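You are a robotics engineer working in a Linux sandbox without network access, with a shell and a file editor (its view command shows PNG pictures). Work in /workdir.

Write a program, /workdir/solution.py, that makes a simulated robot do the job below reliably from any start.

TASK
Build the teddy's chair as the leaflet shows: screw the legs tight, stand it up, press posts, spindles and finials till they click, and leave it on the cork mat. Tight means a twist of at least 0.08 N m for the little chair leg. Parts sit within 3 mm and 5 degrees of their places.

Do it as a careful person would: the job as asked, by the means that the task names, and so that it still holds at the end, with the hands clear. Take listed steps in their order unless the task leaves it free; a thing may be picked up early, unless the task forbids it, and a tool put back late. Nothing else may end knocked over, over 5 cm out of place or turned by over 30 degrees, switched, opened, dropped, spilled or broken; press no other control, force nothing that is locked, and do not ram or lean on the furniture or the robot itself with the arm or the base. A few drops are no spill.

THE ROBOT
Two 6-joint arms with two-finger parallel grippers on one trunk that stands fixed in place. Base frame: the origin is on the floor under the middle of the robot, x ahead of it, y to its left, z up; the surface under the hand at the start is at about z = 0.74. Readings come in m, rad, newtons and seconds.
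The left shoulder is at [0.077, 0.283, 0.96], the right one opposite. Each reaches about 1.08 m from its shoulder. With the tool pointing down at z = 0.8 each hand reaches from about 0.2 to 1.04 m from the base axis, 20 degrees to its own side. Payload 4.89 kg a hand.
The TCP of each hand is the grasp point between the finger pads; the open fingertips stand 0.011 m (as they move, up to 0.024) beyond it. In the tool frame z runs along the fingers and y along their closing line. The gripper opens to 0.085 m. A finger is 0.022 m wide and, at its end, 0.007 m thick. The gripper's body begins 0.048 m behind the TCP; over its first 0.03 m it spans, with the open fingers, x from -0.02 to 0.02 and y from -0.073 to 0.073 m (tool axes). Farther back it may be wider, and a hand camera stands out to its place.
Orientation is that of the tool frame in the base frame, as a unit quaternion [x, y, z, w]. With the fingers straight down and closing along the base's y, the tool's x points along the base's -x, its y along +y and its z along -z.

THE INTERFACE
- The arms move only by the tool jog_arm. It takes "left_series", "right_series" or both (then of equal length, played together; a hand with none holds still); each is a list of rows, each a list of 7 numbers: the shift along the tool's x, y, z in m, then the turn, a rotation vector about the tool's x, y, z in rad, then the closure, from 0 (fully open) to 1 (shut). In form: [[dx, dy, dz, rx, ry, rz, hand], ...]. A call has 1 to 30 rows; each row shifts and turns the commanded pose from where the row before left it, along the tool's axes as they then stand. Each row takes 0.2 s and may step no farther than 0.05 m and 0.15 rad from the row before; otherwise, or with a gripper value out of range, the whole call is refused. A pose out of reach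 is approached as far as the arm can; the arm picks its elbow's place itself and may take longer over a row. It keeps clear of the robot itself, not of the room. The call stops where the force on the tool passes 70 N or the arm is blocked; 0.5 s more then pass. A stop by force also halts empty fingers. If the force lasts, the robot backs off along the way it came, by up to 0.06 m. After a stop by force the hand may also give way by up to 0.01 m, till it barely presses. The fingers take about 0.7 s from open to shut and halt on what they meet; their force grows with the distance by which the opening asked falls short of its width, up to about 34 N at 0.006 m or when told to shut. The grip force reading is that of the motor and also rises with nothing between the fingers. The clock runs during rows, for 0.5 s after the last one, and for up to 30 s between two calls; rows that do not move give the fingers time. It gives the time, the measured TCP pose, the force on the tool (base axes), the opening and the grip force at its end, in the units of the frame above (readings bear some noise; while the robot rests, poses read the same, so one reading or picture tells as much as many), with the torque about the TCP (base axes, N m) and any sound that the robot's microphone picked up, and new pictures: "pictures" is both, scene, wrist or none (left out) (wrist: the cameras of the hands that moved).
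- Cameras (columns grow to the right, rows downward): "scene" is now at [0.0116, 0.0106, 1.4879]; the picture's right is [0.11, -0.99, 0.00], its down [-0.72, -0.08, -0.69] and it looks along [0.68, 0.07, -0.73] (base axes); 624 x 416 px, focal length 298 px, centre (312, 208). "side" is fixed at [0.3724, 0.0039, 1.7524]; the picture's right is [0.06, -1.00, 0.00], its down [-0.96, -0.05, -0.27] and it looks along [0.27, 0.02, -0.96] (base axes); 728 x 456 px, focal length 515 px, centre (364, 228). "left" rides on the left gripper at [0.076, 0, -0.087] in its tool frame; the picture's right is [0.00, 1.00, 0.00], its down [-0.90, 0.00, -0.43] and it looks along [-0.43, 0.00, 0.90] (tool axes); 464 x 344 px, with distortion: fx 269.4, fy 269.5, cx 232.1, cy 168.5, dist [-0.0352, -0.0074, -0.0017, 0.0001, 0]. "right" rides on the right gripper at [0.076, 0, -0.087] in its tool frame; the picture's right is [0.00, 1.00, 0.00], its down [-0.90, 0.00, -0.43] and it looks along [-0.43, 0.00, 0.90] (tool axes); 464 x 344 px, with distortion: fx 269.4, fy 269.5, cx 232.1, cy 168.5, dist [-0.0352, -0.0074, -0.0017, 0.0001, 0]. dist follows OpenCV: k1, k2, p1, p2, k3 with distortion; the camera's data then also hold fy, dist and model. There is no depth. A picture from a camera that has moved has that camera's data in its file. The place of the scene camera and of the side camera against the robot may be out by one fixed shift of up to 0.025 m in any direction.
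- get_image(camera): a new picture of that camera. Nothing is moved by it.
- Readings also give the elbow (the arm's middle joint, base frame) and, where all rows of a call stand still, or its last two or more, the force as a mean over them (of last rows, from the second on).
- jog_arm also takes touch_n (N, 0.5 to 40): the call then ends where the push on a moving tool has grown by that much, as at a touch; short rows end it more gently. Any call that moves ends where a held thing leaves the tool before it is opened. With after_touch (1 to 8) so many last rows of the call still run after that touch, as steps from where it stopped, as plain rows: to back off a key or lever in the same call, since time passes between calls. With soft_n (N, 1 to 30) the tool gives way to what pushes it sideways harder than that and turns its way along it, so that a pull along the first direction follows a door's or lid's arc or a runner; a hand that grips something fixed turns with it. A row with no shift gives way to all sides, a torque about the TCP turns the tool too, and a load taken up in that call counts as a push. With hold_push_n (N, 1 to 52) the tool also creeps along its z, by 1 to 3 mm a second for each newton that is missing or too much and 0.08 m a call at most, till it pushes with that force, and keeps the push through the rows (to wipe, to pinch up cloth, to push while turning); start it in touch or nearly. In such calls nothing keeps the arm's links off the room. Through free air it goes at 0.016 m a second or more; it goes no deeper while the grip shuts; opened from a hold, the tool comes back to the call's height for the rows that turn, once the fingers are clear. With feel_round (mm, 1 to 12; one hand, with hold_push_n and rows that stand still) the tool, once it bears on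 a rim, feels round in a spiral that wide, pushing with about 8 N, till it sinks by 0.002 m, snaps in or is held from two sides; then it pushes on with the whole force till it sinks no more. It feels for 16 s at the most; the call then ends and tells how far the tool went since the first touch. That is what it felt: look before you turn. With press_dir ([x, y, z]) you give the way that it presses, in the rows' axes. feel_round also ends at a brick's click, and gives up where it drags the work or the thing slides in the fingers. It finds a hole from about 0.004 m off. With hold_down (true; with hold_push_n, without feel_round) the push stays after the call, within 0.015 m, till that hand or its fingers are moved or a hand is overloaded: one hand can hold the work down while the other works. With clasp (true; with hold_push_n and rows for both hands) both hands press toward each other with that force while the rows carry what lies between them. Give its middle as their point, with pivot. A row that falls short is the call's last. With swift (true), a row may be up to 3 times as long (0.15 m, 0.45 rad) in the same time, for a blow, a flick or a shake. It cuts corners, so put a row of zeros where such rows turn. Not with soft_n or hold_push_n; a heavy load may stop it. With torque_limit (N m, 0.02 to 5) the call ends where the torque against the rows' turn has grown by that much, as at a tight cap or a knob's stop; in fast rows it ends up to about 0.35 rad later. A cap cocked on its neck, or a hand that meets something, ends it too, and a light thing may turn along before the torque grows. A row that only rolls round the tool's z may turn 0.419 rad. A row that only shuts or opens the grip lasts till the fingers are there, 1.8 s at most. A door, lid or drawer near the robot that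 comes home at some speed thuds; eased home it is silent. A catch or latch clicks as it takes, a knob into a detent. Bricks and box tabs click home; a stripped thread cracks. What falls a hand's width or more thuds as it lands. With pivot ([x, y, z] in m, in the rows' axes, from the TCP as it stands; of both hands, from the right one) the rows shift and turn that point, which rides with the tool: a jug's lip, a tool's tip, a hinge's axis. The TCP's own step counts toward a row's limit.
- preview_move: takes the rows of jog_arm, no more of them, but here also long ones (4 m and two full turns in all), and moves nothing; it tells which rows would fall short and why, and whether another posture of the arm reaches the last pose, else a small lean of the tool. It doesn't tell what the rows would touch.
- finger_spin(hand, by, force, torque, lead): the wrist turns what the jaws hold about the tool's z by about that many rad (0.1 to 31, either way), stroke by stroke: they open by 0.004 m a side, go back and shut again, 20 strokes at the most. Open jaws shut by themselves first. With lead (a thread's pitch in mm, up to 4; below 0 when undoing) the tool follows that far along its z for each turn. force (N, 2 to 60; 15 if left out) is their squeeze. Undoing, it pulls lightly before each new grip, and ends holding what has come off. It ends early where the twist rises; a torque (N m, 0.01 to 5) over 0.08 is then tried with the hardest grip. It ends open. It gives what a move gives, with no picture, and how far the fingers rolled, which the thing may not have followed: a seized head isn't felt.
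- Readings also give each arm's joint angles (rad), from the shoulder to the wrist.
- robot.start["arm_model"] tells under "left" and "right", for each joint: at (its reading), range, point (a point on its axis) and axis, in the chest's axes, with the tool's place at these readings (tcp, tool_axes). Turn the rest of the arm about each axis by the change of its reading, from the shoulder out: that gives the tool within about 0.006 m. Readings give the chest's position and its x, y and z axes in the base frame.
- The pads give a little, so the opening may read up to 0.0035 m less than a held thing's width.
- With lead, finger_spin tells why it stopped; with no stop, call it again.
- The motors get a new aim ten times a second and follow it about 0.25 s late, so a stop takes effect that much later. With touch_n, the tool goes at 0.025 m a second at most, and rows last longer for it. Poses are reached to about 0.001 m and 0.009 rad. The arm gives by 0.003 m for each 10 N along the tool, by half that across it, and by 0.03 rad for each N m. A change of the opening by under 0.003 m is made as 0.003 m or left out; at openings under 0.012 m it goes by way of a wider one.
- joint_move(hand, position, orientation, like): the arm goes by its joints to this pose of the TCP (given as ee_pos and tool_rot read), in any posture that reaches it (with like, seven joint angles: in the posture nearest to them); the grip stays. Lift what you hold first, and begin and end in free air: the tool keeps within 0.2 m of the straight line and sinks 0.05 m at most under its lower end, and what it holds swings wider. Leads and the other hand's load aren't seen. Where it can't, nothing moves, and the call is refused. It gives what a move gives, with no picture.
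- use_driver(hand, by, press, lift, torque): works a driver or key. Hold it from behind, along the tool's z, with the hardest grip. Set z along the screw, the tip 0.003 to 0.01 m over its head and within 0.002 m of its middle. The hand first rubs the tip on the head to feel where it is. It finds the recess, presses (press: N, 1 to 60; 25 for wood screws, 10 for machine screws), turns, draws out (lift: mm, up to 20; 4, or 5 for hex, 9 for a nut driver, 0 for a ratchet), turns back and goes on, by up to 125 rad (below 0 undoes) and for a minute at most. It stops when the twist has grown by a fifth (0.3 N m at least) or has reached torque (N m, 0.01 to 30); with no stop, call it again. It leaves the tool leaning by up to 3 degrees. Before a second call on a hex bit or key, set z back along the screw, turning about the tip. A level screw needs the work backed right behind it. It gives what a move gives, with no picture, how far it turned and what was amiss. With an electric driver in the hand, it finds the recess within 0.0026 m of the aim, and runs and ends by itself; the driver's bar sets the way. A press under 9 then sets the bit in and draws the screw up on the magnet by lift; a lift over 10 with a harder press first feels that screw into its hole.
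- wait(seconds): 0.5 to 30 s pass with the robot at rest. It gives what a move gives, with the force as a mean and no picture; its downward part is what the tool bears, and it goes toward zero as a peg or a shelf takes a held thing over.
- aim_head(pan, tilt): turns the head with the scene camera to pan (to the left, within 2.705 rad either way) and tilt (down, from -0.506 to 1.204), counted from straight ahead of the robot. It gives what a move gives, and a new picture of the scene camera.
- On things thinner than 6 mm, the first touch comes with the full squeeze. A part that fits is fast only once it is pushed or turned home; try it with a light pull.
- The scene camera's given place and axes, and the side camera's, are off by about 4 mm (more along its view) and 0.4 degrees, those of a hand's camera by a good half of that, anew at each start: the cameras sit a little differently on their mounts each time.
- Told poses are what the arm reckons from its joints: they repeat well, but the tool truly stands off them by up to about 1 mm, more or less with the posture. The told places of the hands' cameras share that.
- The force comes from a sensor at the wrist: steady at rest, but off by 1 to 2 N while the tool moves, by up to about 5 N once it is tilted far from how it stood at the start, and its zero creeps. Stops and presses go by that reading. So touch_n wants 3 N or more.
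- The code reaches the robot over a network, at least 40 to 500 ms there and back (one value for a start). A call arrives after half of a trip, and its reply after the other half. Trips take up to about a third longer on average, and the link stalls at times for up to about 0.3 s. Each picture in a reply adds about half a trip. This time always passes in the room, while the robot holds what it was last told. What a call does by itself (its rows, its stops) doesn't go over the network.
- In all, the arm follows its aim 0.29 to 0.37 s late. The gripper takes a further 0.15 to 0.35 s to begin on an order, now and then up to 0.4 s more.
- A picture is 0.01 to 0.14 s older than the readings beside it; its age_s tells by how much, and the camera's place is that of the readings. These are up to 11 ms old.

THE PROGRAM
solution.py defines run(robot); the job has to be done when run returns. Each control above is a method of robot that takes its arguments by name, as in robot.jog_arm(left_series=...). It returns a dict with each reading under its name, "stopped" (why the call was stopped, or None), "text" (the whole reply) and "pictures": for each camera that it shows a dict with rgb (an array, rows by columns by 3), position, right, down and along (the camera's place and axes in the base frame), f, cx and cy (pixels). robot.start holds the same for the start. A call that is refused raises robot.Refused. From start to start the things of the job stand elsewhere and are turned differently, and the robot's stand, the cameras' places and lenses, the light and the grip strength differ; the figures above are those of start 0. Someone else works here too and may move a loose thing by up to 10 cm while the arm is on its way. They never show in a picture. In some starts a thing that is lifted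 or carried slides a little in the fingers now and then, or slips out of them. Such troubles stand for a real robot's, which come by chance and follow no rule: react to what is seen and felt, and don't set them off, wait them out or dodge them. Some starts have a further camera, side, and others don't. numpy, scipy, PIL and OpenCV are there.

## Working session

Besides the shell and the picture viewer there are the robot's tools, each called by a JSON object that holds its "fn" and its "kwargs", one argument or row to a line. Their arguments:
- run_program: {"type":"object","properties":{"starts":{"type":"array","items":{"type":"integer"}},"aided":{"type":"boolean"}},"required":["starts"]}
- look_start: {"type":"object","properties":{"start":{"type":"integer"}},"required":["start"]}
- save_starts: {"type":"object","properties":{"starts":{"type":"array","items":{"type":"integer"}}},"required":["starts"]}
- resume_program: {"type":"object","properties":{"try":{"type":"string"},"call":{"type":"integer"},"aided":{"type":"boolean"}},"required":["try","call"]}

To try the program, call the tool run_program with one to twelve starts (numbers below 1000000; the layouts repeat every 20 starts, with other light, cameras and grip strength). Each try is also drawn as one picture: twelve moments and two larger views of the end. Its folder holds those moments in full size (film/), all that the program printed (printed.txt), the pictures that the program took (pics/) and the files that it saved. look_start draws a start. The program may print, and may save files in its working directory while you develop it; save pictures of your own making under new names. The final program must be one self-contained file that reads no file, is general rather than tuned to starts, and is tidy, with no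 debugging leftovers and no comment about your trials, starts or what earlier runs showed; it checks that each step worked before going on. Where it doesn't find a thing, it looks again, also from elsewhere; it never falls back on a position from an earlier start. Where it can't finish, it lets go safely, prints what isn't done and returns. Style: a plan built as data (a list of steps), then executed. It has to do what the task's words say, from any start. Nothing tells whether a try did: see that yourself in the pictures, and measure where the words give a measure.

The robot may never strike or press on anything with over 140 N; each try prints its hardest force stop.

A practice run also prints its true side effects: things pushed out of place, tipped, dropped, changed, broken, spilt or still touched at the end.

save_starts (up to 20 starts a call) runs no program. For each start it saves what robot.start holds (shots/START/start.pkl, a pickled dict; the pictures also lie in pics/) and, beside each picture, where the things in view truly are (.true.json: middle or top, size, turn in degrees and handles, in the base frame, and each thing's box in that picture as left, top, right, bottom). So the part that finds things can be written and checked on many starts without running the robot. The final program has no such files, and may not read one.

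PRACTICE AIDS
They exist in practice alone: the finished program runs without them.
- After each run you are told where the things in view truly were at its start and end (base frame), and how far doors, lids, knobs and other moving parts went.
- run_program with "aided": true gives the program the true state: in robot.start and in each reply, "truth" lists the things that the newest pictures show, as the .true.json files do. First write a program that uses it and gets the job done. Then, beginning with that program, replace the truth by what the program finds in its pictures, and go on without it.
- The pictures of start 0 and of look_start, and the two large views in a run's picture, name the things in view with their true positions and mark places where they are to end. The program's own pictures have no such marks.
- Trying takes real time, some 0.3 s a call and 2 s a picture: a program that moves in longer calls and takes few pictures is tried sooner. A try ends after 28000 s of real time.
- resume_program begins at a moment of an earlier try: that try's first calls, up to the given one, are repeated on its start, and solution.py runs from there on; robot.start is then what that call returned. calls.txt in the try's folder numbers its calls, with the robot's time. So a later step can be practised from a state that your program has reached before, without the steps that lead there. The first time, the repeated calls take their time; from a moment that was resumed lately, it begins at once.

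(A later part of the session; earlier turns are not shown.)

```bash
cd /workdir; cat dev/p4_bench.py
```

```text
# ---------------------------------------------------------------- knowing the table

PARKING_HEIGHT = 1.08


def shows_seat(fit):
    """Whether a fit of the chair is good, both as a whole and along the seat's rim."""
    return min(fit.share, fit.shares[0]) > 0.45 and fit.share + fit.shares[0] > 1.05


def fit_tipped(view, model, guess):
    """Fits a chair that has tipped a little, as it does with a foot off the mat."""
    frames = [guess.turned("xy", tilt[:2]) for tilt in grid(4, 4, 0, step=2)]
    frame, _ = search_outline([view], model, frames, grid(15 * MM, 15 * MM, 0, step=1.5 * MM))
    return fit_outline([view], model, frame, (0, 1, 3, 4, 5), (3, 2, 1.5, 1.2))


class Bench:
    """What is known of the things on the table, and how the hands get about among them."""

    def __init__(self, robot):
        self.body = Body(robot)
        self.left, self.right = Arm(self.body, "left"), Arm(self.body, "right")
        self.arms = {"left": self.left, "right": self.right}
        self.parts = kit()
        self.trays, self.mat, self.seat, self.leaflet = {}, None, None, None
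        self.standing, self.place = False, None

    def other(self, arm):
        return self.right if arm is self.left else self.left

    def holder_of(self, part):
        return next((arm for arm in self.arms.values() if arm.load is part), None)

    def frame_of(self, part):
        arm = self.holder_of(part)
        if arm:
            return arm.tool @ arm.held
        if part.fitted:
            return (self.seat @ OTHER_FACE if self.standing and part.kind is LEG else self.seat) @ part.home
        return part.stray or self.trays[part.tray] @ part.slot

    def parts_on_seat(self):
        return [part for part in self.parts if part.fitted and (part.kind is not LEG or not self.standing)]

    def solids(self, but=()):
        """The parts whose places are known, as shapes with frames."""
        return [(part.kind.shape, self.frame_of(part)) for part in self.parts if not part.lost and part not in but]

    def seat_solid(self):
        return SEAT_FACE if self.standing else SEAT_UNDERSIDE, self.seat

    def floors(self):
        return [(TABLE_TOP, Frame()), (MAT, self.mat), *((TRAY, tray) for tray in self.trays.values())]

    def backdrop(self):
        return [(LEAFLET_STAND, self.leaflet @ LEAFLET_SLANT)]

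    def front(self):
        """The x of the trays' near ends, a little behind the table's edge."""
        return min(tray.origin[0] for tray in self.trays.values()) - TRAY_SIZE[0] / 2

    def chair_model(self):
        members = self.parts_on_seat()
        return Model([(self.seat_solid()[0], Frame())] + [(part.kind.shape, part.home) for part in members],
                     self.solids([part for part in self.parts if part.fitted]))

    def skyline(self):
        """The height of the highest thing that stands on the table."""
        return max(self.seat.origin[2], *(part.kind.extent(self.frame_of(part))[1] for part in self.parts
                                          if not part.lost and not self.holder_of(part)))

    def clear_height(self, arm):
        """The height at which the hand, with what it carries, passes over everything."""
        below = [FINGER_REACH]
        if arm.load:
            below += [-arm.load.kind.extent(Frame(axes=axes) @ arm.held)[0]
                      for axes in (arm.tool.axes, pointing_down())]
        return self.skyline() + max(below) + 20 * MM

    def spare_spot(self, arm):
        """A free place on the table, beside this hand's tray."""
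        return (self.trays[arm.side] @ Frame(mm(-10, arm.sign * 180, 0))).at_height(TABLE)

    def park(self, arm):
        """Gets a hand out of the way; with a part in it, it stays over the table."""
        if arm.load:
            spot = self.spare_spot(arm).at_height(self.clear_height(arm)).origin
            place, height = arm.within_reach(Frame(spot, pointing_down(arm.bearing(spot)))), 0.0
        else:
            place, height = Frame([0.5, arm.sign * 0.5, PARKING_HEIGHT], pointing_down()), PARKING_HEIGHT
        if not arm.has_chair and not arm.is_at(place):
            arm.travel(place, max(height, self.clear_height(arm) if self.seat else 0))

    def go(self, arm, target):
        self.park(self.other(arm))
        arm.travel(target, self.clear_height(arm))

    def look_from(self, arm, place):
        self.go(arm, place)
        return arm.look()

    def low_route(self, arm, target, bow):
        """A bowed way to the target on which the hand and its load just pass over everything."""
        kind, solids = arm.load.kind, [*self.floors(), *self.backdrop(), self.seat_solid(), *self.solids([arm.load])]
        load, girth = arm.held(kind.line()), np.median(kind.shape.half) + 18 * MM
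        stations = arm.route(target, bow)
        apart = np.abs(np.subtract.outer(*[np.arange(len(stations))] * 2))
        for _ in range(2):
            hands, radii = zip(*(arm.balls(station, arm.opening) for station in stations))
            loads = np.array([station(load) for station in stations]) - UP * (kind.slack - girth)
            heights = [station.origin[2] for station in stations] + lift_needed(
                solids, np.concatenate([hands, loads], axis=1), np.r_[radii[0] + 12 * MM, [girth] * len(load)])
            heights[[0, -1]] = np.maximum(heights[[0, -1]], [arm.tool.origin[2], target.origin[2]])
            heights = np.max(heights - apart * 38 * MM, axis=1)
            stations = [arm.within_reach(station.at_height(height)) for station, height in zip(stations, heights)]
        return stations

    def carry(self, arm, target):
        """Takes the load there no higher than need be, so that it does not fall far if it slips."""
        self.park(self.other(arm))
        route = min((self.low_route(arm, target, bow) for bow in mm(0, 45, -45, 90)),
                    key=lambda stations: sum(station.origin[2] - TABLE - arm.load.kind.hold for station in stations))
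        log("carry", len(route), [int(s.origin[2] / MM) for s in route], round((route[len(route) // 2].origin[0] - (route[0].origin[0] + route[-1].origin[0]) / 2) / MM))
        arm.move(*route, target)

    def survey(self):
        """Finds the mat and the trays roughly, with the head camera."""
        self.park(self.left)
        self.park(self.right)
        for pan, tilt in ((0.0, 0.85), (0.2, 0.7), (-0.2, 1.0)):
            view = View(self.body.do("aim_head", pan=pan, tilt=tilt)["pictures"]["scene"])
            chart = Map(view, np.array([0.7, 0, TABLE + 10 * MM]), np.array([0.3, 0.75]), 4 * MM)
            middle = chart.seen & np.all(np.abs(chart.points[..., :2] - [0.72, 0]) < [0.2, 0.55], axis=-1)
            blue, green = (tint - np.median(tint[middle]) for tint in tints(chart.rgb))
            mat, share = match_rectangle(chart, (green < -0.14) & (blue < -0.15), MAT_SIZE)
            shares = [share]
            for arm in (self.left, self.right):
                side = arm.sign * (chart.points[..., 1] - mat.origin[1]) > 0
                tray, share = match_rectangle(chart, (blue > 0.35) & (green < blue) & side, TRAY_SIZE)
                self.trays[arm.side] = tray.at_height(TRAY_TOP)
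                shares.append(share)
            log("survey", mat, self.trays, np.array(shares))
            if min(shares) > 0.4:
                self.mat = mat.at_height(MAT_TOP)
                self.seat = self.mat.raised(SEAT_THICKNESS)
                behind = Frame(mat.origin + mm(250, 60, 0)).at_height(TABLE)
                self.leaflet = find_level([view], LEAFLET_MODEL, behind, 150 * MM, 24).frame
                return
        raise Trouble("the mat and the trays are not to be seen")

    def view_seat(self, arm, aside=0):
        place = self.seat.shifted(mm(0, aside, 0)).at_height(max(self.clear_height(arm), 1.0 + 0.06 * self.standing))
        return self.look_from(arm, arm.within_reach(Frame(place.origin, pointing_down(arm.bearing(place.origin)))))

    def find_seat(self, arm):
        """Looks for the seat all about where it was, from one place after another; gives the view."""
        model, level = self.chair_model(), Frame.level(self.seat.origin, self.seat.yaw)
        for aside in (0, 90, -90):
            view = self.view_seat(arm, aside)
            guesses = [find_level([view], model, level.turned("z", yaw), 130 * MM, 46).frame for yaw in (0, 90)]
            fits = [find_level([view], model, guess.turned("z", flip), 6 * MM, 2, FLOATING)
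                    for guess in guesses for flip in (0, 180)]
            if self.standing:
                fits += [fit_tipped(view, model, fit.frame.at_height(level.origin[2])) for fit in fits]
            fit = max(fits, key=lambda found: found.share + found.shares[0] / 2 - 0.2 * (found.frame.tilt > 0.01))
            log("find seat", [(round(f.share, 2), round(f.shares[0], 2)) for f in fits], fit.frame, self.seat)
            if shows_seat(fit):
                self.seat = fit.frame.at_height(level.origin[2])
                if self.standing:
                    self.see_stance(arm, view)
                return view
        raise Trouble("the seat is not to be seen")

    def see_stance(self, arm, view):
        """Sees, from two more sides, whether the standing chair is level and on top of the mat."""
        views = [view, *(self.view_seat(arm, aside) for aside in (70, -70))]
        fit = fit_outline(views, self.chair_model(), self.seat, range(6), (4, 3, 2, 1.5, 1.2))
        log("stance", round(fit.share, 2), round(fit.shares[0], 2), fit.frame, fit.frame.axes[:, 2])
        if shows_seat(fit):
            level = Frame.level(fit.frame.origin, fit.frame.yaw).at_height(MAT_TOP + SEAT_HEIGHT)
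            self.seat = level if fit.frame.tilt < 1.3 and level.distance_to(fit.frame) < 2.5 * MM else fit.frame

    def calibrate(self, side):
        """Finds how a hand camera truly sits, from views of the seat's holes all round."""
        arm = self.arms[side]
        arm.aim_opening(FULL_OPENING)
        views, sights = [self.find_seat(arm)], []
        for yaw, height in ((-70, 190), (-120, 95), (0, 95), (120, 95), (70, 190)):
            axes = pointing_down(arm.bearing(self.seat.origin) + yaw)
            arm.travel(arm.within_reach(Frame(self.seat.origin + mm(0, 0, height), axes)), 0.0)
            view = arm.look()
            seat = find_level([view], Model.of(SEAT_UNDERSIDE), self.seat, 15 * MM, 2, FLOATING).frame
            for k, hole in enumerate(LEG_HOLES * [1, 1, 0], 1):
                fit = fit_outline([view], Model.of(SEAT_UNDERSIDE, groups=slice(k, k + 1)), seat, SHIFT, (2.5, 1.5))
                if fit.shares[0] > 0.8:
                    sights.append((view, hole, view.project(fit.frame(hole))))
            views.append(view)
        check(len(sights) >= 12, "too few of the seat's holes were seen")

        def unpack(values):
            mount = Frame(CAMERA_PLACE + values[:3], CAMERA_AXES @ Rotation.from_rotvec(values[3:6]).as_matrix())
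            return mount, self.seat @ Frame.level([*values[6:8], 0], np.degrees(values[8]))

        def misses(values):
            mount, seat = unpack(values)
            errors = [view.project(seat(hole), view.tool @ mount) - pixel for view, hole, pixel in sights]
            return np.r_[np.ravel(errors), values[:3] * 0.2 / (2 * MM), values[3:6] * 0.2 / 0.005]

        result = least_squares(misses, np.zeros(9), loss="soft_l1", f_scale=0.3, x_scale=MM)
        log("calib", arm.side, len(sights), result.x[:3] / MM, np.degrees(result.x[3:6]), np.percentile(np.abs(result.fun), [50, 80, 100]))
        check(np.percentile(np.abs(result.fun), 80) < 0.6, "the views of the seat do not agree")
        arm.mount, self.seat = unpack(result.x)
        for view in views:
            view.camera = view.tool @ arm.mount
        fit = find_level(views, Model.of(MAT), self.mat, 60 * MM, 6)
        log("mat", fit, self.seat); truth()
        if fit.share > 0.3:
            self.mat = fit.frame
        self.leaflet = find_level(views, LEAFLET_MODEL, self.leaflet, 45 * MM, 4).frame
        log("leaflet", self.leaflet)

    def find_tray(self, side):
        arm = self.arms[side]
        for aside in (0, 80, -80):
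            tray = self.trays[side]
            view = self.look_from(arm, arm.within_reach(Frame(tray(mm(0, aside, 240)), pointing_down(tray.yaw, -15))))
            chart = Map(view, tray.origin, 0.25, 2.5 * MM)
            blue, green = tints(chart.rgb)
            warm = np.percentile(blue[chart.seen], 35)
            tray, _ = match_rectangle(chart, (blue > warm + 0.35) & (green - blue < 0.4), TRAY_SIZE)
            fit = find_level([view], Model.of(TRAY, self.solids()), tray, 12 * MM, 4)
            log("tray", side, fit)
            if fit.share > 0.5:
                self.trays[side] = fit.frame
                return
        raise Trouble(f"the {side} tray is not to be seen")

    def follow_seat(self, arm, view):
        """Tells whether the view shows the seat about where it was; if not, looks for it."""
        fit = find_level([view], self.chair_model(), self.seat, 10 * MM, 6)
        log("seat", round(fit.share, 2), round(fit.shares[0], 2), fit.frame, self.seat.local(fit.frame.origin) / MM)
        if shows_seat(fit):
            self.seat = fit.frame
        else:
            self.find_seat(arm)
        return shows_seat(fit)
```

```bash
cd /workdir; cat dev/p6_handling.py
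```

```text
# ---------------------------------------------------------------- getting a part into a hand

# Grip is the tool's frame in the part's; withdrawal the shift after which the way up is free.
Grasp = namedtuple("Grasp", "cost arm grip opening withdrawal")
PAD = 11 * MM
HOP = UP * 6 * MM


def across(kind, side, way, pitch=0):
    """Tool axes, in the part's frame, for a hand that comes from this side, and the width it meets."""
    ahead = way * kind.lengthwise
    closing = np.cross(-side, ahead)
    width = 2 * (kind.shape.half[0] if kind.round else kind.shape.half @ np.abs(closing))
    return np.c_[ahead, closing, -side] @ turn("y", pitch), width


def sides(kind, first, step):
    return Rotation.from_rotvec(np.radians(np.arange(0, 360, step))[:, None] * kind.lengthwise).apply(first)


def side_holds(kind, way, pitch):
    """Costs and places of the TCP, along the part and along the tool's x and z, for pads that cross it."""
    cos, sin = np.cos(np.radians(pitch)), np.sin(np.radians(abs(pitch)))
    for spot, depth in itertools.product(kind.spots - kind.middle, mm(3, 4, 5.5, 7.5, 10)):
        tip = (depth - PAD * sin) / cos
        contact = PAD / cos + min(PAD / cos, tip / sin if pitch else 1.0)
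        if min(kind.length / 2 - abs(spot) + contact / 2, contact) > 4.5 * MM:
            yield (12 * MM / depth + abs(spot) / 0.1,
                   spot + way * np.sign(pitch) * (PAD / cos - contact / 2), 0.0, tip - FINGER_REACH)


def end_holds(kind, way, pitch):
    """The same for pads that lie along one end of the part."""
    usual = kind.shape.top - kind.hold + FINGER_REACH / 2 if kind.round else 40 * MM
    for inset, aside in itertools.product((*mm(6, 14, 26), usual), mm(0, 7, -7)):
        if 4 * MM < inset < kind.length / 2 + 5 * MM:
            yield (1 + 8 * MM / inset + abs(aside) / (5 * MM),
                   way * np.sign(pitch) * (inset - kind.length / 2), aside, -FINGER_REACH / 2)


def grips_on(kind, frame):
    """Grips on a part that is at this frame, each with a cost and the width to be gripped."""
    top = kind.nearest_side(frame.axes[2] * [1, 1, not kind.round] + 1e-9)
    for side, way, pitch in itertools.product(sides(kind, top, 12 if kind.round else 90), (1, -1), range(-90, 91, 15)):
        axes, width = across(kind, side, way, pitch)
        lean = 180 - Frame(axes=frame.axes @ axes).tilt
        if lean < 78 and abs(frame.axes[2] @ axes[:, 1]) < 0.75 and (way > 0 or abs(pitch) < 90):
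            holds = [*side_holds(kind, way, pitch)] if abs(pitch) < 80 else []
            holds += end_holds(kind, way, pitch) if abs(pitch) > 50 else []
            for cost, along, x, z in holds:
                origin = kind.shape.centre + along * kind.lengthwise + axes @ [x, 0, z]
                cost += lean / 25 + max(0, lean - 48) / 3 + min(abs(pitch), 90 - abs(pitch)) / 45
                yield cost, Frame(origin, axes), width


def can_meet(given, opening, taking, width):
    """Whether two hands can have these grips on a part at once, roughly square to each other."""
    return (-0.35 < taking.axes[:, 2] @ given.axes[:, 2] < 0.55
            and gap_between(given, opening, taking, width + 18 * MM) > 2 * MM)


def usual_taking(kind, given, opening):
    """The usual grip, or one a little off it, that a second hand can take while the first has this one."""
    shifts = mm([0, 0, 0], [0, 0, 4], [0, 0, 9.5]) if kind.round else np.outer((0, 7, -7, 14, -14), mm(1, 0, 0))
    facing = kind.spun("z", np.degrees(np.arctan2(*given.axes[1::-1, 2]))) if kind.round else Frame()
    grips = (facing @ like @ kind.grip.shifted(shift) for shift in shifts for like in kind.likenesses())
    return next((grip for grip in grips if can_meet(given, opening, grip, kind.width)), None)


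def passing_taking(kind, given, opening):
    """A grip across a round part that a second hand can take, and from which it can pass it back."""
    if not kind.round:
        return None
    for spot, side in itertools.product(kind.spots, sides(kind, unit(given.axes[:, 1] * [1, 1, 0]), 90)):
        axes, width = across(kind, side, -1)
        grip = Frame(spot * kind.lengthwise + side * FINGER_REACH / 2, axes)
        if can_meet(given, opening, grip, width) and usual_taking(kind, grip, width):
            return grip
    return None


def taking_grip(kind, given, opening):
    return usual_taking(kind, given, opening) or passing_taking(kind, given, opening)


def passes(kind, grip, width):
    """How many times the part changes hands on the way from this grip to the usual one; 3 if it cannot."""
    if kind.is_usual(grip):
        return 0
    return 1 if usual_taking(kind, grip, width) else 2 if passing_taking(kind, grip, width) else 3


def shoves(kind, frame):
    """Ways to shove a part: the point of its skin to push at, the direction, how far, and where it then lies."""
    centre, lengthwise = frame(kind.shape.centre), frame.axes @ kind.lengthwise
    if kind is FINIAL or abs(lengthwise[2]) > 0.9:
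        contacts = [(0.0, turn("z", yaw)[:, 0]) for yaw in range(0, 360, 45)]
    else:
        ahead = unit(lengthwise * [1, 1, 0])
        contacts = [(-0.5, ahead), (0.5, -ahead)]
        contacts += itertools.product((-0.45, -0.25, 0, 0.25, 0.45), np.outer((1, -1), np.cross(UP, ahead)))
    for (share, way), distance in itertools.product(contacts, mm(18, 40)):
        lever = share * kind.length * lengthwise
        moment, inertia = np.cross(lever, way)[2], kind.length ** 2 / 12
        impulse = distance / (inertia + moment ** 2)
        axes = turn("z", np.degrees(impulse * moment)) @ frame.axes
        after = Frame(centre + impulse * inertia * way - axes @ kind.shape.centre, axes)
        yield centre + lever - way * kind.girth * (abs(share) < 0.5), way, distance, after


class Handler(Mover):
    """Takes parts up, from their slots or from wherever they have come to lie."""

    def fetch(self, part):
        """Gets the part into a hand in the usual grip, unless it turns out to be in its place."""
        for _ in range(14):
            arm = self.holder_of(part)
            if arm or part.fitted:
                self.put_chair_back()
            if part.fitted or arm and arm.holds_properly() and self.can_fit(arm, part):
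                return
            if (arm and arm.misses < 3 and not arm.holds_properly()
                    and taking_grip(part.kind, arm.held.inverse(), arm.opening)):
                self.hand_over(arm)
            elif arm:
                self.lay_aside(arm)
            elif part.stray:
                self.retrieve(part)
            else:
                self.pick(part)
        raise Trouble(f"the {part.kind.name} does not come to hand")

    def can_fit(self, arm, part):
        over = self.seat(part.home.origin) + UP * (part.kind.hold + part.kind.lead)
        return arm.side == part.tray or arm.spare_reach(over) > 12 * MM

    def grip_for(self, part):
        """The part's usual grip, as nearly as the wrist can turn to it; the jaws then turn the part."""
        twist = self.arms[part.hand].posture(self.frame_of(part) @ part.kind.grip).twist
        return part.kind.grip.turned("z", twist - np.clip(twist, -ROLL_RANGE, ROLL_RANGE))

    def locate(self, part, grip):
        """Looks at the part from above this grip and gives its frame, or None if it is not there."""
        arm, kind = self.arms[part.hand], part.kind
        above = self.frame_of(part) @ grip.at_height(max(kind.shape.top + 45 * MM, 110 * MM))
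        view = self.look_from(arm, arm.within_reach(above))
        tray = self.trays[part.tray]
        fit = fit_outline([view], Model.of(TRAY, self.solids()), tray)
        log("tray", round(fit.share, 2), (fit.frame(part.slot.origin) - tray(part.slot.origin)) / MM)
        if fit.share > 0.6:
            self.trays[part.tray] = fit.frame
        guess = self.frame_of(part)
        blinds = self.obstacles(guess.origin, [part]) + self.floors()[2:]
        fit = find_level([view], Model.of(kind.shape, blinds), guess, 6 * MM, 0 if kind.round else 6)
        log("part", kind.name, round(fit.share, 2), guess.local(fit.frame.origin) / MM, round(wrap(fit.frame.yaw - guess.yaw), 2))
        if fit.share < 0.45:
            return None
        return guess if kind.round and guess.distance_to(fit.frame) < 1.5 * MM else fit.frame

    def pick(self, part):
        """Takes a part from its slot."""
        arm, kind, grip = self.arms[part.hand], part.kind, self.grip_for(part)
        arm.aim_opening(kind.width + 18 * MM)
        frame = self.locate(part, grip)
        if frame is None:
            tray = self.trays[part.tray]
            self.find_tray(part.tray)
            if tray.distance_to(self.trays[part.tray]) < 4 * MM:
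                part.stray, part.lost = self.frame_of(part), True
            return
        arm.move(frame @ grip.at_height(max(kind.shape.top, kind.hold) + FINGER_REACH + 8 * MM), pace=0.025)
        check(not arm.lower_to((frame @ grip).origin[2], touch=6, pace=4 * MM),
              f"something is in the way of the {kind.name}")
        arm.settle(frame @ grip)
        width = arm.grip(0)
        log("grip", width)
        check(abs(width - kind.width) < 2.5 * MM, f"the hand did not get a good hold of the {kind.name}")
        arm.take_hold(part, frame, kind.grip)
        arm.slide(UP * 24 * MM, 6 * MM)

    def let_go(self, arm, part):
        top = part.kind.extent(self.frame_of(part))[1]
        arm.grip(arm.opening + 14 * MM)
        arm.load = None
        arm.slide(UP * max(top + FINGER_REACH + 12 * MM - arm.tool.origin[2], 20 * MM), 20 * MM)

    def retrieve(self, part):
        """Finds a part that has strayed and takes it up as it lies, or else makes room for that."""
        frame, slot = self.search(part), self.trays[part.tray] @ part.slot
        if self.standing and part.kind.is_at(frame, self.seat @ part.home):
            part.fitted = True
            return
        if part.kind.round and part.kind.is_at(frame, slot):
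            frame = slot
        line = frame(part.kind.line())
        grasp = self.plan_grasp(part, frame)
        under = self.seat.local(line)
        by_chair = (self.standing and not self.chair_holder() and under[:, 2].mean() < -SEAT_THICKNESS
                    and SEAT_FACE.distance(under * [1, 1, 0]).min() < 60 * MM)
        twins = [twin for twin in self.parts if twin.kind is part.kind and not twin.fitted and not twin.stray]
        if grasp:
            self.take_up(part, frame, grasp)
        elif by_chair and self.handles():
            self.draw_chair_aside(line)
        elif by_chair and twins:
            part.slot, twins[0].slot, part.stray, twins[0].stray = twins[0].slot, part.slot, None, frame
        else:
            self.nudge(part, frame)

    def pusher(self, solids, point, way, distance):
        """A cost, a hand, its frame and its shift with which the shut fingers push this point so far that way."""
        heading = np.degrees(np.arctan2(way[1], way[0]))
        leans = sorted(itertools.product((0, 20, -20, 40, -40, 60, 75), (0, 15, -15, 30, -30)), key=np.linalg.norm)
        for (pitch, roll), run_up, yaw in itertools.product(leans, mm(17, 50, 90), range(0, 360, 30)):
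            axes = pointing_down(heading + yaw, pitch) @ turn("x", roll)
            rise = np.abs(axes[2]) @ [PAD, 7 * MM, 0] - 2.5 * MM
            tool = Frame(point - run_up * way + UP * rise, axes).backed(FINGER_REACH)
            push = (run_up + distance - 9 * MM) * way
            if all(hand_fits(solids, tool.shifted(shift), 0.0) for shift in np.linspace(push, 0 * push, 6)):
                for arm in sorted(self.free_arms(), key=lambda arm: arm.crossing(tool.origin)):
                    if (arm.reaches(tool) and arm.reaches(tool.shifted(push))
                            and arm.room(solids, tool, 0.0, np.r_[[push], self.descent(arm, tool)]) >= 0):
                        return np.hypot(pitch, roll) / 15 + run_up / 0.03, arm, tool, push
        return None

    def plan_nudge(self, part, frame):
        """The push after which the part can best be taken, or at least lies more in the open."""
        kind, line = part.kind, frame(part.kind.line())
        solids = self.obstacles(line[0], [part]) + self.floors() + self.backdrop()
        walls = [solid for solid in solids if box_corners(*solid)[:, 2].max() > kind.extent(frame)[0] + 3 * MM]
        options = []
        for point, way, distance, after in shoves(kind, frame):
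            pusher = self.pusher(solids, point, way, distance)
            if pusher:
                ending = after(kind.line())
                grasp = self.plan_grasp(part, after, 14)
                jams = clearance(walls, np.linspace(line, ending, 4)) < min(clearance(walls, line), kind.girth) - 2 * MM
                falls = clearance(solids, ending.mean(axis=0) - UP * (kind.girth + 15 * MM)) > 12 * MM
                room = np.mean([min(clearance(walls, point), 40 * MM) for point in ending])
                cost = (grasp.cost if grasp else 30) + 20 * jams + 12 * falls - room / (5 * MM)
                options.append((cost + pusher[0] + max(self.front() - ending[:, 0].min(), 0) / (3 * MM), *pusher[1:]))
                trace("shove", (point - line.mean(axis=0)) @ self.seat.axes / MM, way @ self.seat.axes, distance, grasp and grasp.cost, jams, falls, room / MM, pusher[0], options[-1][0])
        check(options, f"the {kind.name} lies where no hand gets at it")
        return min(options, key=lambda option: option[0])[1:]

    def nudge(self, part, frame):
        """Pushes a part that no hand can take as it lies."""
        arm, tool, push = self.plan_nudge(part, frame)
        log("nudge", arm.side, tool, push / MM)
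        arm.aim_opening(0.0)
        self.go(arm, tool.raised(45 * MM))
        arm.settle(tool.raised(45 * MM), tolerance=MM)
        for each in self.arms.values():
            each.dead_ends.append(tool)
        part.lost = True
        if arm.creep_to(tool, touch=3.5, pace=2.5 * MM):
            arm.slide(UP * 2 * MM, 2 * MM)
        arm.slide(push, 2.5 * MM, touch_n=8)
        arm.move(tool.raised(3 * MM), tool.raised(45 * MM), pace=8 * MM)

    def plan_grasp(self, part, frame, limit=np.inf):
        """The best way, of those that cost less than limit, to take the part as it lies."""
        kind, line = part.kind, frame(part.kind.line())
        centre, lengthwise = line.mean(axis=0), frame.axes @ kind.lengthwise
        floors, obstacles = self.floors(), self.obstacles(centre, [part]) + self.backdrop()
        if centre[2] > self.seat.origin[2]:
            floors.append(obstacles.pop(0))

        @lru_cache
        def withdrawals(direction):
            paths = [np.linspace(0, 1, 9)[:, None] * (distance * np.array(direction) + HOP)
                     for distance in mm(0, 40, -40, 80, -80, 120, -120, 160, -160)]
            sweeps = [line + np.r_[path[1:], path[-1] + COLUMN][:, None] for path in paths]
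            return [path for path, sweep in zip(paths, sweeps)
                    if clearance(obstacles, sweep) > 2 * MM and clearance(floors, sweep) > -MM]

        best = None
        for cost, grip, width in sorted(grips_on(kind, frame), key=lambda option: option[0]):
            if cost > (best.cost if best else limit):
                break
            tool, opening = frame @ grip, width + 12 * MM
            if not hand_fits(floors + obstacles, tool, opening):
                continue
            level = unit(np.cross(tool.axes[:, 1], UP))
            direction = lengthwise if kind is not FINIAL and abs(lengthwise[2]) < 0.9 else level
            for arm in self.free_arms():
                for path in withdrawals(tuple(direction.round(3))) if arm.reaches(tool) else ():
                    shift = path[-1] - HOP
                    path = np.r_[path, path[-1] + self.descent(arm, tool.shifted(path[-1]))]
                    room = arm.room(obstacles, tool, opening, path)
                    if room > 0 and arm.reaches(tool.shifted(shift)) and arm.room(floors, tool, opening, path) >= 0:
                        count = passes(kind, grip, width)
                        total = (cost + max(0, 12 * MM - room) / (3 * MM) + np.linalg.norm(shift) / 0.03
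                                 + arm.crossing(tool.origin) / 0.04 + 3 * count
                                 + 9 * (not self.can_fit(self.other(arm) if count == 1 else arm, part)))
                        if not best or total < best.cost:
                            best = Grasp(total, arm, grip, opening, shift)
                        break
        return best

    def take_up(self, part, frame, grasp):
        arm, tool = grasp.arm, frame @ grasp.grip
        log("grasp", round(grasp.cost, 1), arm.side, "lean", round(180 - tool.tilt), grasp.grip.origin / MM, grasp.grip.axes[:, 2], grasp.withdrawal / MM, arm.posture(tool)[:2])
        entry = tool.shifted(grasp.withdrawal + HOP)
        arm.aim_opening(grasp.opening)
        self.go(arm, entry.raised(45 * MM))
        arm.settle(entry.raised(45 * MM), tolerance=MM)
        arm.dead_ends.append(tool)
        if arm.creep_to(entry) or arm.creep_to(tool, touch=3.5, pace=2 * MM):
            log("touched", (arm.tool.origin - tool.origin) / MM)
            check(arm.tool.distance_to(tool) < 5 * MM, f"something is in the way of the {part.kind.name}")
            arm.slide(UP * 1.5 * MM, 2 * MM)
        else:
            arm.settle(tool)
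        width = arm.grip(0)
        log("grip", width, (arm.tool.origin - tool.origin) / MM)
        check(4 * MM < width < grasp.opening - 9 * MM, f"the hand did not get a good hold of the {part.kind.name}")
        arm.dead_ends.pop()
        arm.take_hold(part, frame, grasp.grip)
        arm.move(entry, entry.raised(30 * MM), pace=8 * MM)

    def lay_aside(self, arm):
        """Puts what the hand holds down beside its tray, or an upright rod back into its slot."""
        part, kind = arm.load, arm.load.kind
        up = kind.nearest_side(arm.held.local(arm.held.origin - UP))
        ahead = kind.lengthwise if abs(up @ kind.lengthwise) < 0.5 else np.eye(3)[0]
        resting = Frame(axes=[ahead, np.cross(up, ahead), up])
        resting = resting.shifted(-resting(kind.shape.centre) * [1, 1, 0] - UP * kind.extent(resting)[0])
        spot = self.spare_spot(arm)
        solids, options = self.obstacles(spot.origin, [part]), []
        frames = [spot.turned("z", yaw) @ resting for yaw in (0, 180, 25, -25, 155, -155, 50, -50, 130, -130)]
        if not kind.stands and kind.is_usual(arm.held.inverse()) and arm.side == part.tray:
            frames.insert(0, self.trays[part.tray] @ part.slot)
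        for frame in frames:
            tool = frame @ arm.held.inverse()
            if (arm.reaches(tool) and (kind.round or frame.tilt > 45 or arm.reaches(frame @ kind.grip))
                    and arm.room(solids, tool, arm.opening, self.descent(arm, tool)) > 3 * MM):
                options.append((frame, tool))
        check(options, f"there is no room to put the {kind.name} down")
        frame, tool = options[0]
        self.carry(arm, tool.raised(55 * MM))
        arm.settle(tool.raised(55 * MM), tolerance=MM)
        arm.lower_to(tool.origin[2] - 8 * MM, pace=2.5 * MM)
        log("laid", (arm.tool.origin - tool.origin) / MM)
        part.stray = frame
        self.let_go(arm, part)

    def meeting_place(self, giver, given, taking):
        """The part's frame in free air at which both hands, leaning toward each other, reach it."""
        taker, kind = self.other(giver), giver.load.kind
        down, leftward = (unit(given.axes[:, 2] + sign * taking.axes[:, 2]) for sign in (1, -1))
        leftward *= -giver.sign
        upright = Frame(axes=[np.cross(down, leftward), leftward, -down])
        upright = upright.shifted(-upright((given.origin + taking.origin) / 2))
        first, last = self.trays["left"].origin, self.mat.origin * [1, 0, 0] - mm(60, 0, 0)
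        for share, yaw in itertools.product(np.linspace(0, 1, 9), (0, 20, -20, 40, -40)):
            frame = Frame.level(first + share * (last - first), yaw).at_height(self.skyline() + 0.11) @ upright
            if (giver.reaches(frame @ given) and taker.reaches(frame @ taking, ROLL_RANGE - 35)
                    and taker.reaches((frame @ taking).backed(0.12))):
                return frame
        raise Trouble(f"the hands cannot meet to pass the {kind.name}")

    def hand_over(self, giver):
        """The other hand looks at the part in this one and takes it over."""
        part, kind, taker = giver.load, giver.load.kind, self.other(giver)
        given = giver.held.inverse()
        grip = taking_grip(kind, given, giver.opening)
        frame = self.meeting_place(giver, given, grip)
        self.go(giver, frame @ given)
        away = max(-grip.local(kind.line())[:, 2].min(), 0) + FINGER_REACH + 45 * MM
        views = []
        taker.aim_opening(FULL_OPENING)
        for yaw in (-35, 35):
            taker.travel((frame @ grip).backed(away).turned("z", yaw), 0.0)
            views.append(taker.look())
        self.examine(giver, views)
        check(given.angle_to(giver.held.inverse()) < 15, f"the {kind.name} has swung round in the fingers")
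        frame, grip = giver.tool @ giver.held, taking_grip(kind, giver.held.inverse(), giver.opening)
        check(grip, f"the {kind.name} has slid too far to be passed on")
        taker.aim_opening(max(kind.width, 15 * MM) + 18 * MM)
        taker.travel((frame @ grip).backed(away), 0.0)
        taker.move((frame @ grip).backed(away - 25 * MM), pace=0.015)
        taker.settle((frame @ grip).backed(away - 25 * MM))
        check(not taker.creep_to(frame @ grip), f"something is in the way of the {kind.name}")
        taker.settle(frame @ grip)
        width = taker.grip(0)
        log("taken", width, taker.reading("force"), giver.reading("force"))
        check(4 * MM < width and (abs(width - kind.width) < 3 * MM or not kind.is_usual(grip)),
              f"the hand did not get a good hold of the {kind.name}")
        giver.load = None
        taker.take_hold(part, frame, grip)
        giver.grip(giver.opening + 14 * MM)
        giver.back_off(max(-given.local(kind.line())[:, 2].min(), 0) + 60 * MM)

    def examine(self, arm, views):
        """Finds how the part sits in this hand, from the other hand's views."""
        kind, tool = arm.load.kind, arm.tool
        fingers = [(FINGER, tool @ Frame([0, side * (arm.opening / 2 + 4 * MM), 0])) for side in (1, -1)]
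        model = Model.of(kind.shape, fingers)
        pad = tool @ Frame(UP * 16 * MM)
        shifts, fits = grid(*(3 * MM + 0.35 * kind.length * kind.lengthwise), step=1.5 * MM), []
        for swing in (12, 90):
            frames = [pad.turned("y", pitch) @ pad.inverse() @ tool @ arm.held for pitch in range(-swing, swing + 1, 3)]
            found = [search_outline(views, model, [frame], shifts @ frame.axes.T) for frame in frames]
            frame, _ = max(found, key=lambda pair: pair[1])
            fits.append(fit_outline(views, model, frame, range(5 if kind.round else 6), (2.5, 1.5, 1, 1)))
            if fits[-1].share > 0.6:
                break
        fit = max(fits, key=lambda found: found.share)
        log("examined", [round(f.share, 2) for f in fits], (tool @ arm.held).local(fit.frame.origin) / MM, (tool @ arm.held).angle_to(fit.frame)); true_part(arm.load, fit.frame)
        check(fit.share > 0.4, f"the {kind.name} is not seen well in the hand")
        arm.held = tool.inverse() @ fit.frame
```

```bash
cd /workdir; cat dev/p7_fitting.py
```

```text
# ---------------------------------------------------------------- fitting a part

STROKE, SLOW_STROKE = 2.8, 1.3
THREAD_TURN, FREE_TURN, THREAD_DEPTH = 25.1, 24.3, 4 * MM
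TIGHT_TWIST = 0.13
SNAP_DEPTH = 2 * MM


class Fitter(Handler):
    """Puts parts on the chair."""

    def tool_at_home(self, part):
        return self.seat @ part.home @ self.arms[part.hand].held.inverse()

    def follow_load(self, arm, view):
        """Sees how the part now sits in the fingers."""
        kind, frame = arm.load.kind, view.tool @ arm.held
        if kind is LEG:
            fit = fit_outline([view], Model.of(LEG_COLLAR_SHAPE), frame, SHIFT, (2.5, 1.5, 1))
            log("collar", fit.share, (fit.frame.origin - frame.origin) / MM)
            frame = fit.frame if fit.share > 0.5 else frame
        elif not kind.round:
            model = Model.of(kind.shape)
            frame, _ = search_outline([view], model, [frame], grid(24 * MM, 0, 0, step=MM) @ frame.axes.T)
            fit = fit_outline([view], model, frame, (0, 1, 4, 5), (3, 1.5, 1))
            log("held", round(fit.share, 2), fit.shares, arm.held.origin / MM, (view.tool @ arm.held).local(fit.frame.origin) / MM, fit.frame.angle_to(frame))
            check(fit.share > 0.45, f"the {kind.name} does not sit well in the hand")
            if kind is ARMREST:
                frame = fit_outline([view], Model.of(kind.shape, groups=slice(2, 4)), fit.frame, SHIFT, (1, 0.8)).frame
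            else:
                slide = (view.tool @ arm.held).local(fit.frame.origin) * [1, 0, 0]
                frame = view.tool @ arm.held @ Frame(slide * (abs(slide[0]) > 1.5 * MM))
        arm.held = view.tool.inverse() @ frame
        truth(arm)

    def bring(self, part):
        """Holds the part a little over its place, with both freshly seen; gives the force in free air."""
        arm, kind = self.arms[part.hand], part.kind
        for _ in range(2):
            self.carry(arm, arm.within_reach(self.tool_at_home(part).raised(kind.lead + kind.slack)))
            view = arm.look()
            if self.follow_seat(arm, view):
                break
        else:
            raise Trouble("the seat is not seen well enough")
        self.follow_load(arm, view)
        free, above = arm.reading("force")[2], self.tool_at_home(part).raised(kind.lead + 5 * MM)
        arm.move(arm.within_reach(above.raised(kind.slack - 8 * MM)), pace=0.02)
        if not arm.creep_to(above, touch=4, pace=2.5 * MM):
            arm.settle(above, arm.held.origin, 0.35 * MM if kind is LEG else 0.6 * MM, tries=8)
        return free

    def set_in(self, part, rest):
        """Brings the part and lowers it until it rests about so high over its place, or clicks."""
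        arm, clicks = self.arms[part.hand], self.body.clicks
        free = self.bring(part)
        home = self.tool_at_home(part).origin[2]

        def is_in():
            return self.body.clicks > clicks or touched and arm.tool.origin[2] < home + rest + 2.5 * MM

        touched = arm.reading("force")[2] > free + 4 or arm.lower_to(home - 3 * MM)
        log("touch", touched, (arm.tool.origin - self.tool_at_home(part).origin) / MM)
        if arm.misses and touched and not is_in() and arm.tool.origin[2] < home + part.kind.lead + 3 * MM:
            arm.play([arm.row()] * 6, hold_push_n=8, feel_round=3)
            log("felt", (arm.tool.origin - self.tool_at_home(part).origin) / MM)
        if not is_in():
            self.gauge(part)
            raise Trouble(f"the {part.kind.name} did not go in")
        return free

    def gauge(self, part):
        """Touches down beside the part's place, to feel how far it sticks out of the fingers."""
        arm, kind = self.arms[part.hand], part.kind
        home = self.tool_at_home(part)
        if kind.round:
            aside = self.seat.axes @ unit(part.home.origin * ([0, -1, 0] if kind is FINIAL else [-1, -1, 0]))
            contact = home.origin[2] - kind.shape.bottom
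        else:
            aside, contact = (self.seat @ part.home).axes[:, 0], home.origin[2] + kind.lead
        arm.slide(UP * (max(contact - arm.tool.origin[2], 0) + 20 * MM), 4 * MM)
        arm.slide(aside * 14 * MM, 6 * MM)
        if arm.lower_to(home.origin[2] - 12 * MM):
            slide = arm.tool.origin[2] - contact
            log("gauge", slide / MM)
            if abs(slide) > 1.5 * MM:
                arm.held = arm.held.raised(slide)

    def take_by_leg(self, arm, leg, yaw):
        """Grips a leg of the upturned chair, with the tool so turned against the seat."""
        grip = Frame(leg.home(LEG.grip.origin), pointing_down(yaw))
        arm.aim_opening(45 * MM)
        view = self.look_from(arm, arm.within_reach((self.seat @ grip).raised(85 * MM)))
        check(self.follow_seat(arm, view), "the seat has moved")
        arm.move((self.seat @ grip).raised(70 * MM), pace=0.025)
        check(not arm.creep_to(self.seat @ grip, touch=6), "something is in the way of a leg")
        arm.settle(self.seat @ grip)
        return abs(arm.grip(0) - LEG.width) < 2.5 * MM

    def screw_in(self, part):
        """Turns a leg in, stroke by stroke and the last of it slowly, until the twist stops the hand."""
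        self.fetch(part)
        arm = self.arms[part.hand]
        if part.fitted:
            held = self.take_by_leg(arm, part, 0)
        else:
            self.set_in(part, THREAD_DEPTH)
            part.fitted, part.turned, arm.load, held = True, 0.0, None, True
        home = self.seat @ part.home @ LEG.grip
        for _ in range(10):
            if not held:
                part.stray, part.fitted, part.lost = self.frame_of(part), False, True
                raise Trouble("a leg did not stay in its hole")
            start = arm.roll
            fast = np.clip(FREE_TURN - part.turned, 0, abs(STROKE - start))
            slow = min(abs(STROKE - start) - fast, SLOW_STROKE)
            stopped = arm.play(arm.rolling(fast) + arm.rolling(slow, 0.08), hold_push_n=9,
                               torque_limit=TIGHT_TWIST)["stopped"]
            part.turned += arm.roll - start
            log("turned", round(part.turned, 2), (arm.tool.origin - home.origin) / MM, arm.reading("ft_torque"), stopped)
            if stopped and arm.tool.origin[2] < home.origin[2] + 2 * MM:
                if part.turned > FREE_TURN + 0.5 or not fast:
                    return self.let_go(arm, part)
                part.turned = max(part.turned, FREE_TURN)
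            arm.grip(30 * MM)
            arm.play([arm.row()] + arm.rolling(-STROKE - arm.roll))
            rise = THREAD_DEPTH * max(0, 1 - part.turned / THREAD_TURN)
            arm.settle(Frame(home.origin + UP * rise, pointing_down(arm.tool.yaw)))
            held = abs(arm.grip(0) - LEG.width) < 2.5 * MM
        raise Trouble("a leg did not come tight")

    def press_in(self, part):
        """Presses the part until it clicks: by the grip, then with shut fingers on its top."""
        self.fetch(part)
        arm, clicks = self.arms[part.hand], self.body.clicks
        if not part.fitted:
            free = self.set_in(part, SNAP_DEPTH)
            self.press(arm, (13, 21), clicks, free)
            part.fitted = True
            self.let_go(arm, part)
        if self.body.clicks == clicks:
            top = part.home @ part.kind.grip.at_height(part.kind.shape.top + FINGER_REACH)
            arm.aim_opening(40 * MM)
            view = self.look_from(arm, arm.within_reach((self.seat @ top).raised(16 * MM)))
            check(self.follow_seat(arm, view), "the chair has moved")
            top = self.seat @ top
            arm.grip(0)
            arm.move(top.raised(8 * MM))
            arm.settle(top.raised(8 * MM))
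            free = arm.reading("force")[2]
            if not arm.lower_to(top.origin[2] - 4 * MM):
                part.stray, part.fitted, part.lost = self.frame_of(part), False, True
                raise Trouble(f"the {part.kind.name} is not in its place")
            self.press(arm, (25, 33, 42, 52), clicks, free)
            arm.slide(UP * 20 * MM, 10 * MM)
        check(self.body.clicks > clicks, f"the {part.kind.name} did not click")

    def press(self, arm, forces, clicks, free):
        for force in forces:
            if self.body.clicks > clicks:
                break
            arm.push(force)
            log("push", force, arm.tool.origin / MM, arm.reading("force"))
        arm.ease_off(free)

    def thread_on(self, part):
        """Lowers an armrest over its back post, aiming through its hole, and onto its arm post."""
        self.fetch(part)
        if part.fitted:
            return
        arm = self.arms[part.hand]
        self.bring(part)
        post = self.seat @ part.home @ Frame(BIG_HOLE - UP * ARMREST_HEIGHT)

        def over(height, aside=(0, 0)):
            return post @ Frame([*aside, height] - BIG_HOLE) @ arm.held.inverse()

        def height():
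            return post.local(arm.tool(hole))[2]

        hole = arm.held(BIG_HOLE)
        arm.lower_to(over(140 * MM).origin[2], touch=3)
        view = arm.look()
        self.follow_load(arm, view)
        hole = arm.held(BIG_HOLE)
        peg = Model.of(POST_HEAD_SHAPE, [(ARMREST_SHAPE, view.tool @ arm.held)])
        fit = fit_outline([view], peg, post, SHIFT, (1.5, 1, 0.8))
        log("peg", round(fit.share, 2), post.local(fit.frame.origin) / MM)
        if fit.share > 0.6 and post.distance_to(fit.frame) < 1.5 * MM:
            post = fit.frame
        arm.lower_to(over(RAIL_HEIGHT + 3 * MM).origin[2], touch=3)
        angles = np.radians(np.arange(0, 360, 60))
        for aside in [(0, 0), (0, 0), *0.6 * MM * np.c_[np.cos(angles), np.sin(angles)]]:
            arm.settle(over(RAIL_HEIGHT + 2.5 * MM, aside), hole, 0.25 * MM, tries=10)
            free, blocked = arm.upward_force(), False
            while height() > RAIL_HEIGHT - 2.5 * MM and not blocked:
                blocked = arm.upward_force(0.8 * MM) - free > 1.2
                trace("step", post.local(arm.tool(hole)) / MM)
            log("thread", post.local(arm.tool(hole)) / MM, blocked)
            if not blocked:
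                break
            arm.slide(UP * 2.5 * MM, 3 * MM)
        for _ in range(0 if blocked else 3):
            arm.lower_to(over(ARMREST_HEIGHT - 3 * MM).origin[2], touch=3, pace=2 * MM)
            log("down", post.local(arm.tool(hole)) / MM, arm.reading("force")[2] - free)
            if height() < ARMREST_HEIGHT + 2 * MM:
                break
        else:
            self.gauge(part)
            raise Trouble("an armrest did not go down onto its posts")
        self.press(arm, (8,), self.body.clicks, free)
        part.fitted = True
        self.let_go(arm, part)

    def lay_on(self, part):
        """Sets the top rail onto the posts and spindles."""
        self.fetch(part)
        if part.fitted:
            return
        arm = self.arms[part.hand]
        free = self.set_in(part, 0.0)
        self.press(arm, (10,), self.body.clicks, free)
        part.fitted = True
        self.let_go(arm, part)
```

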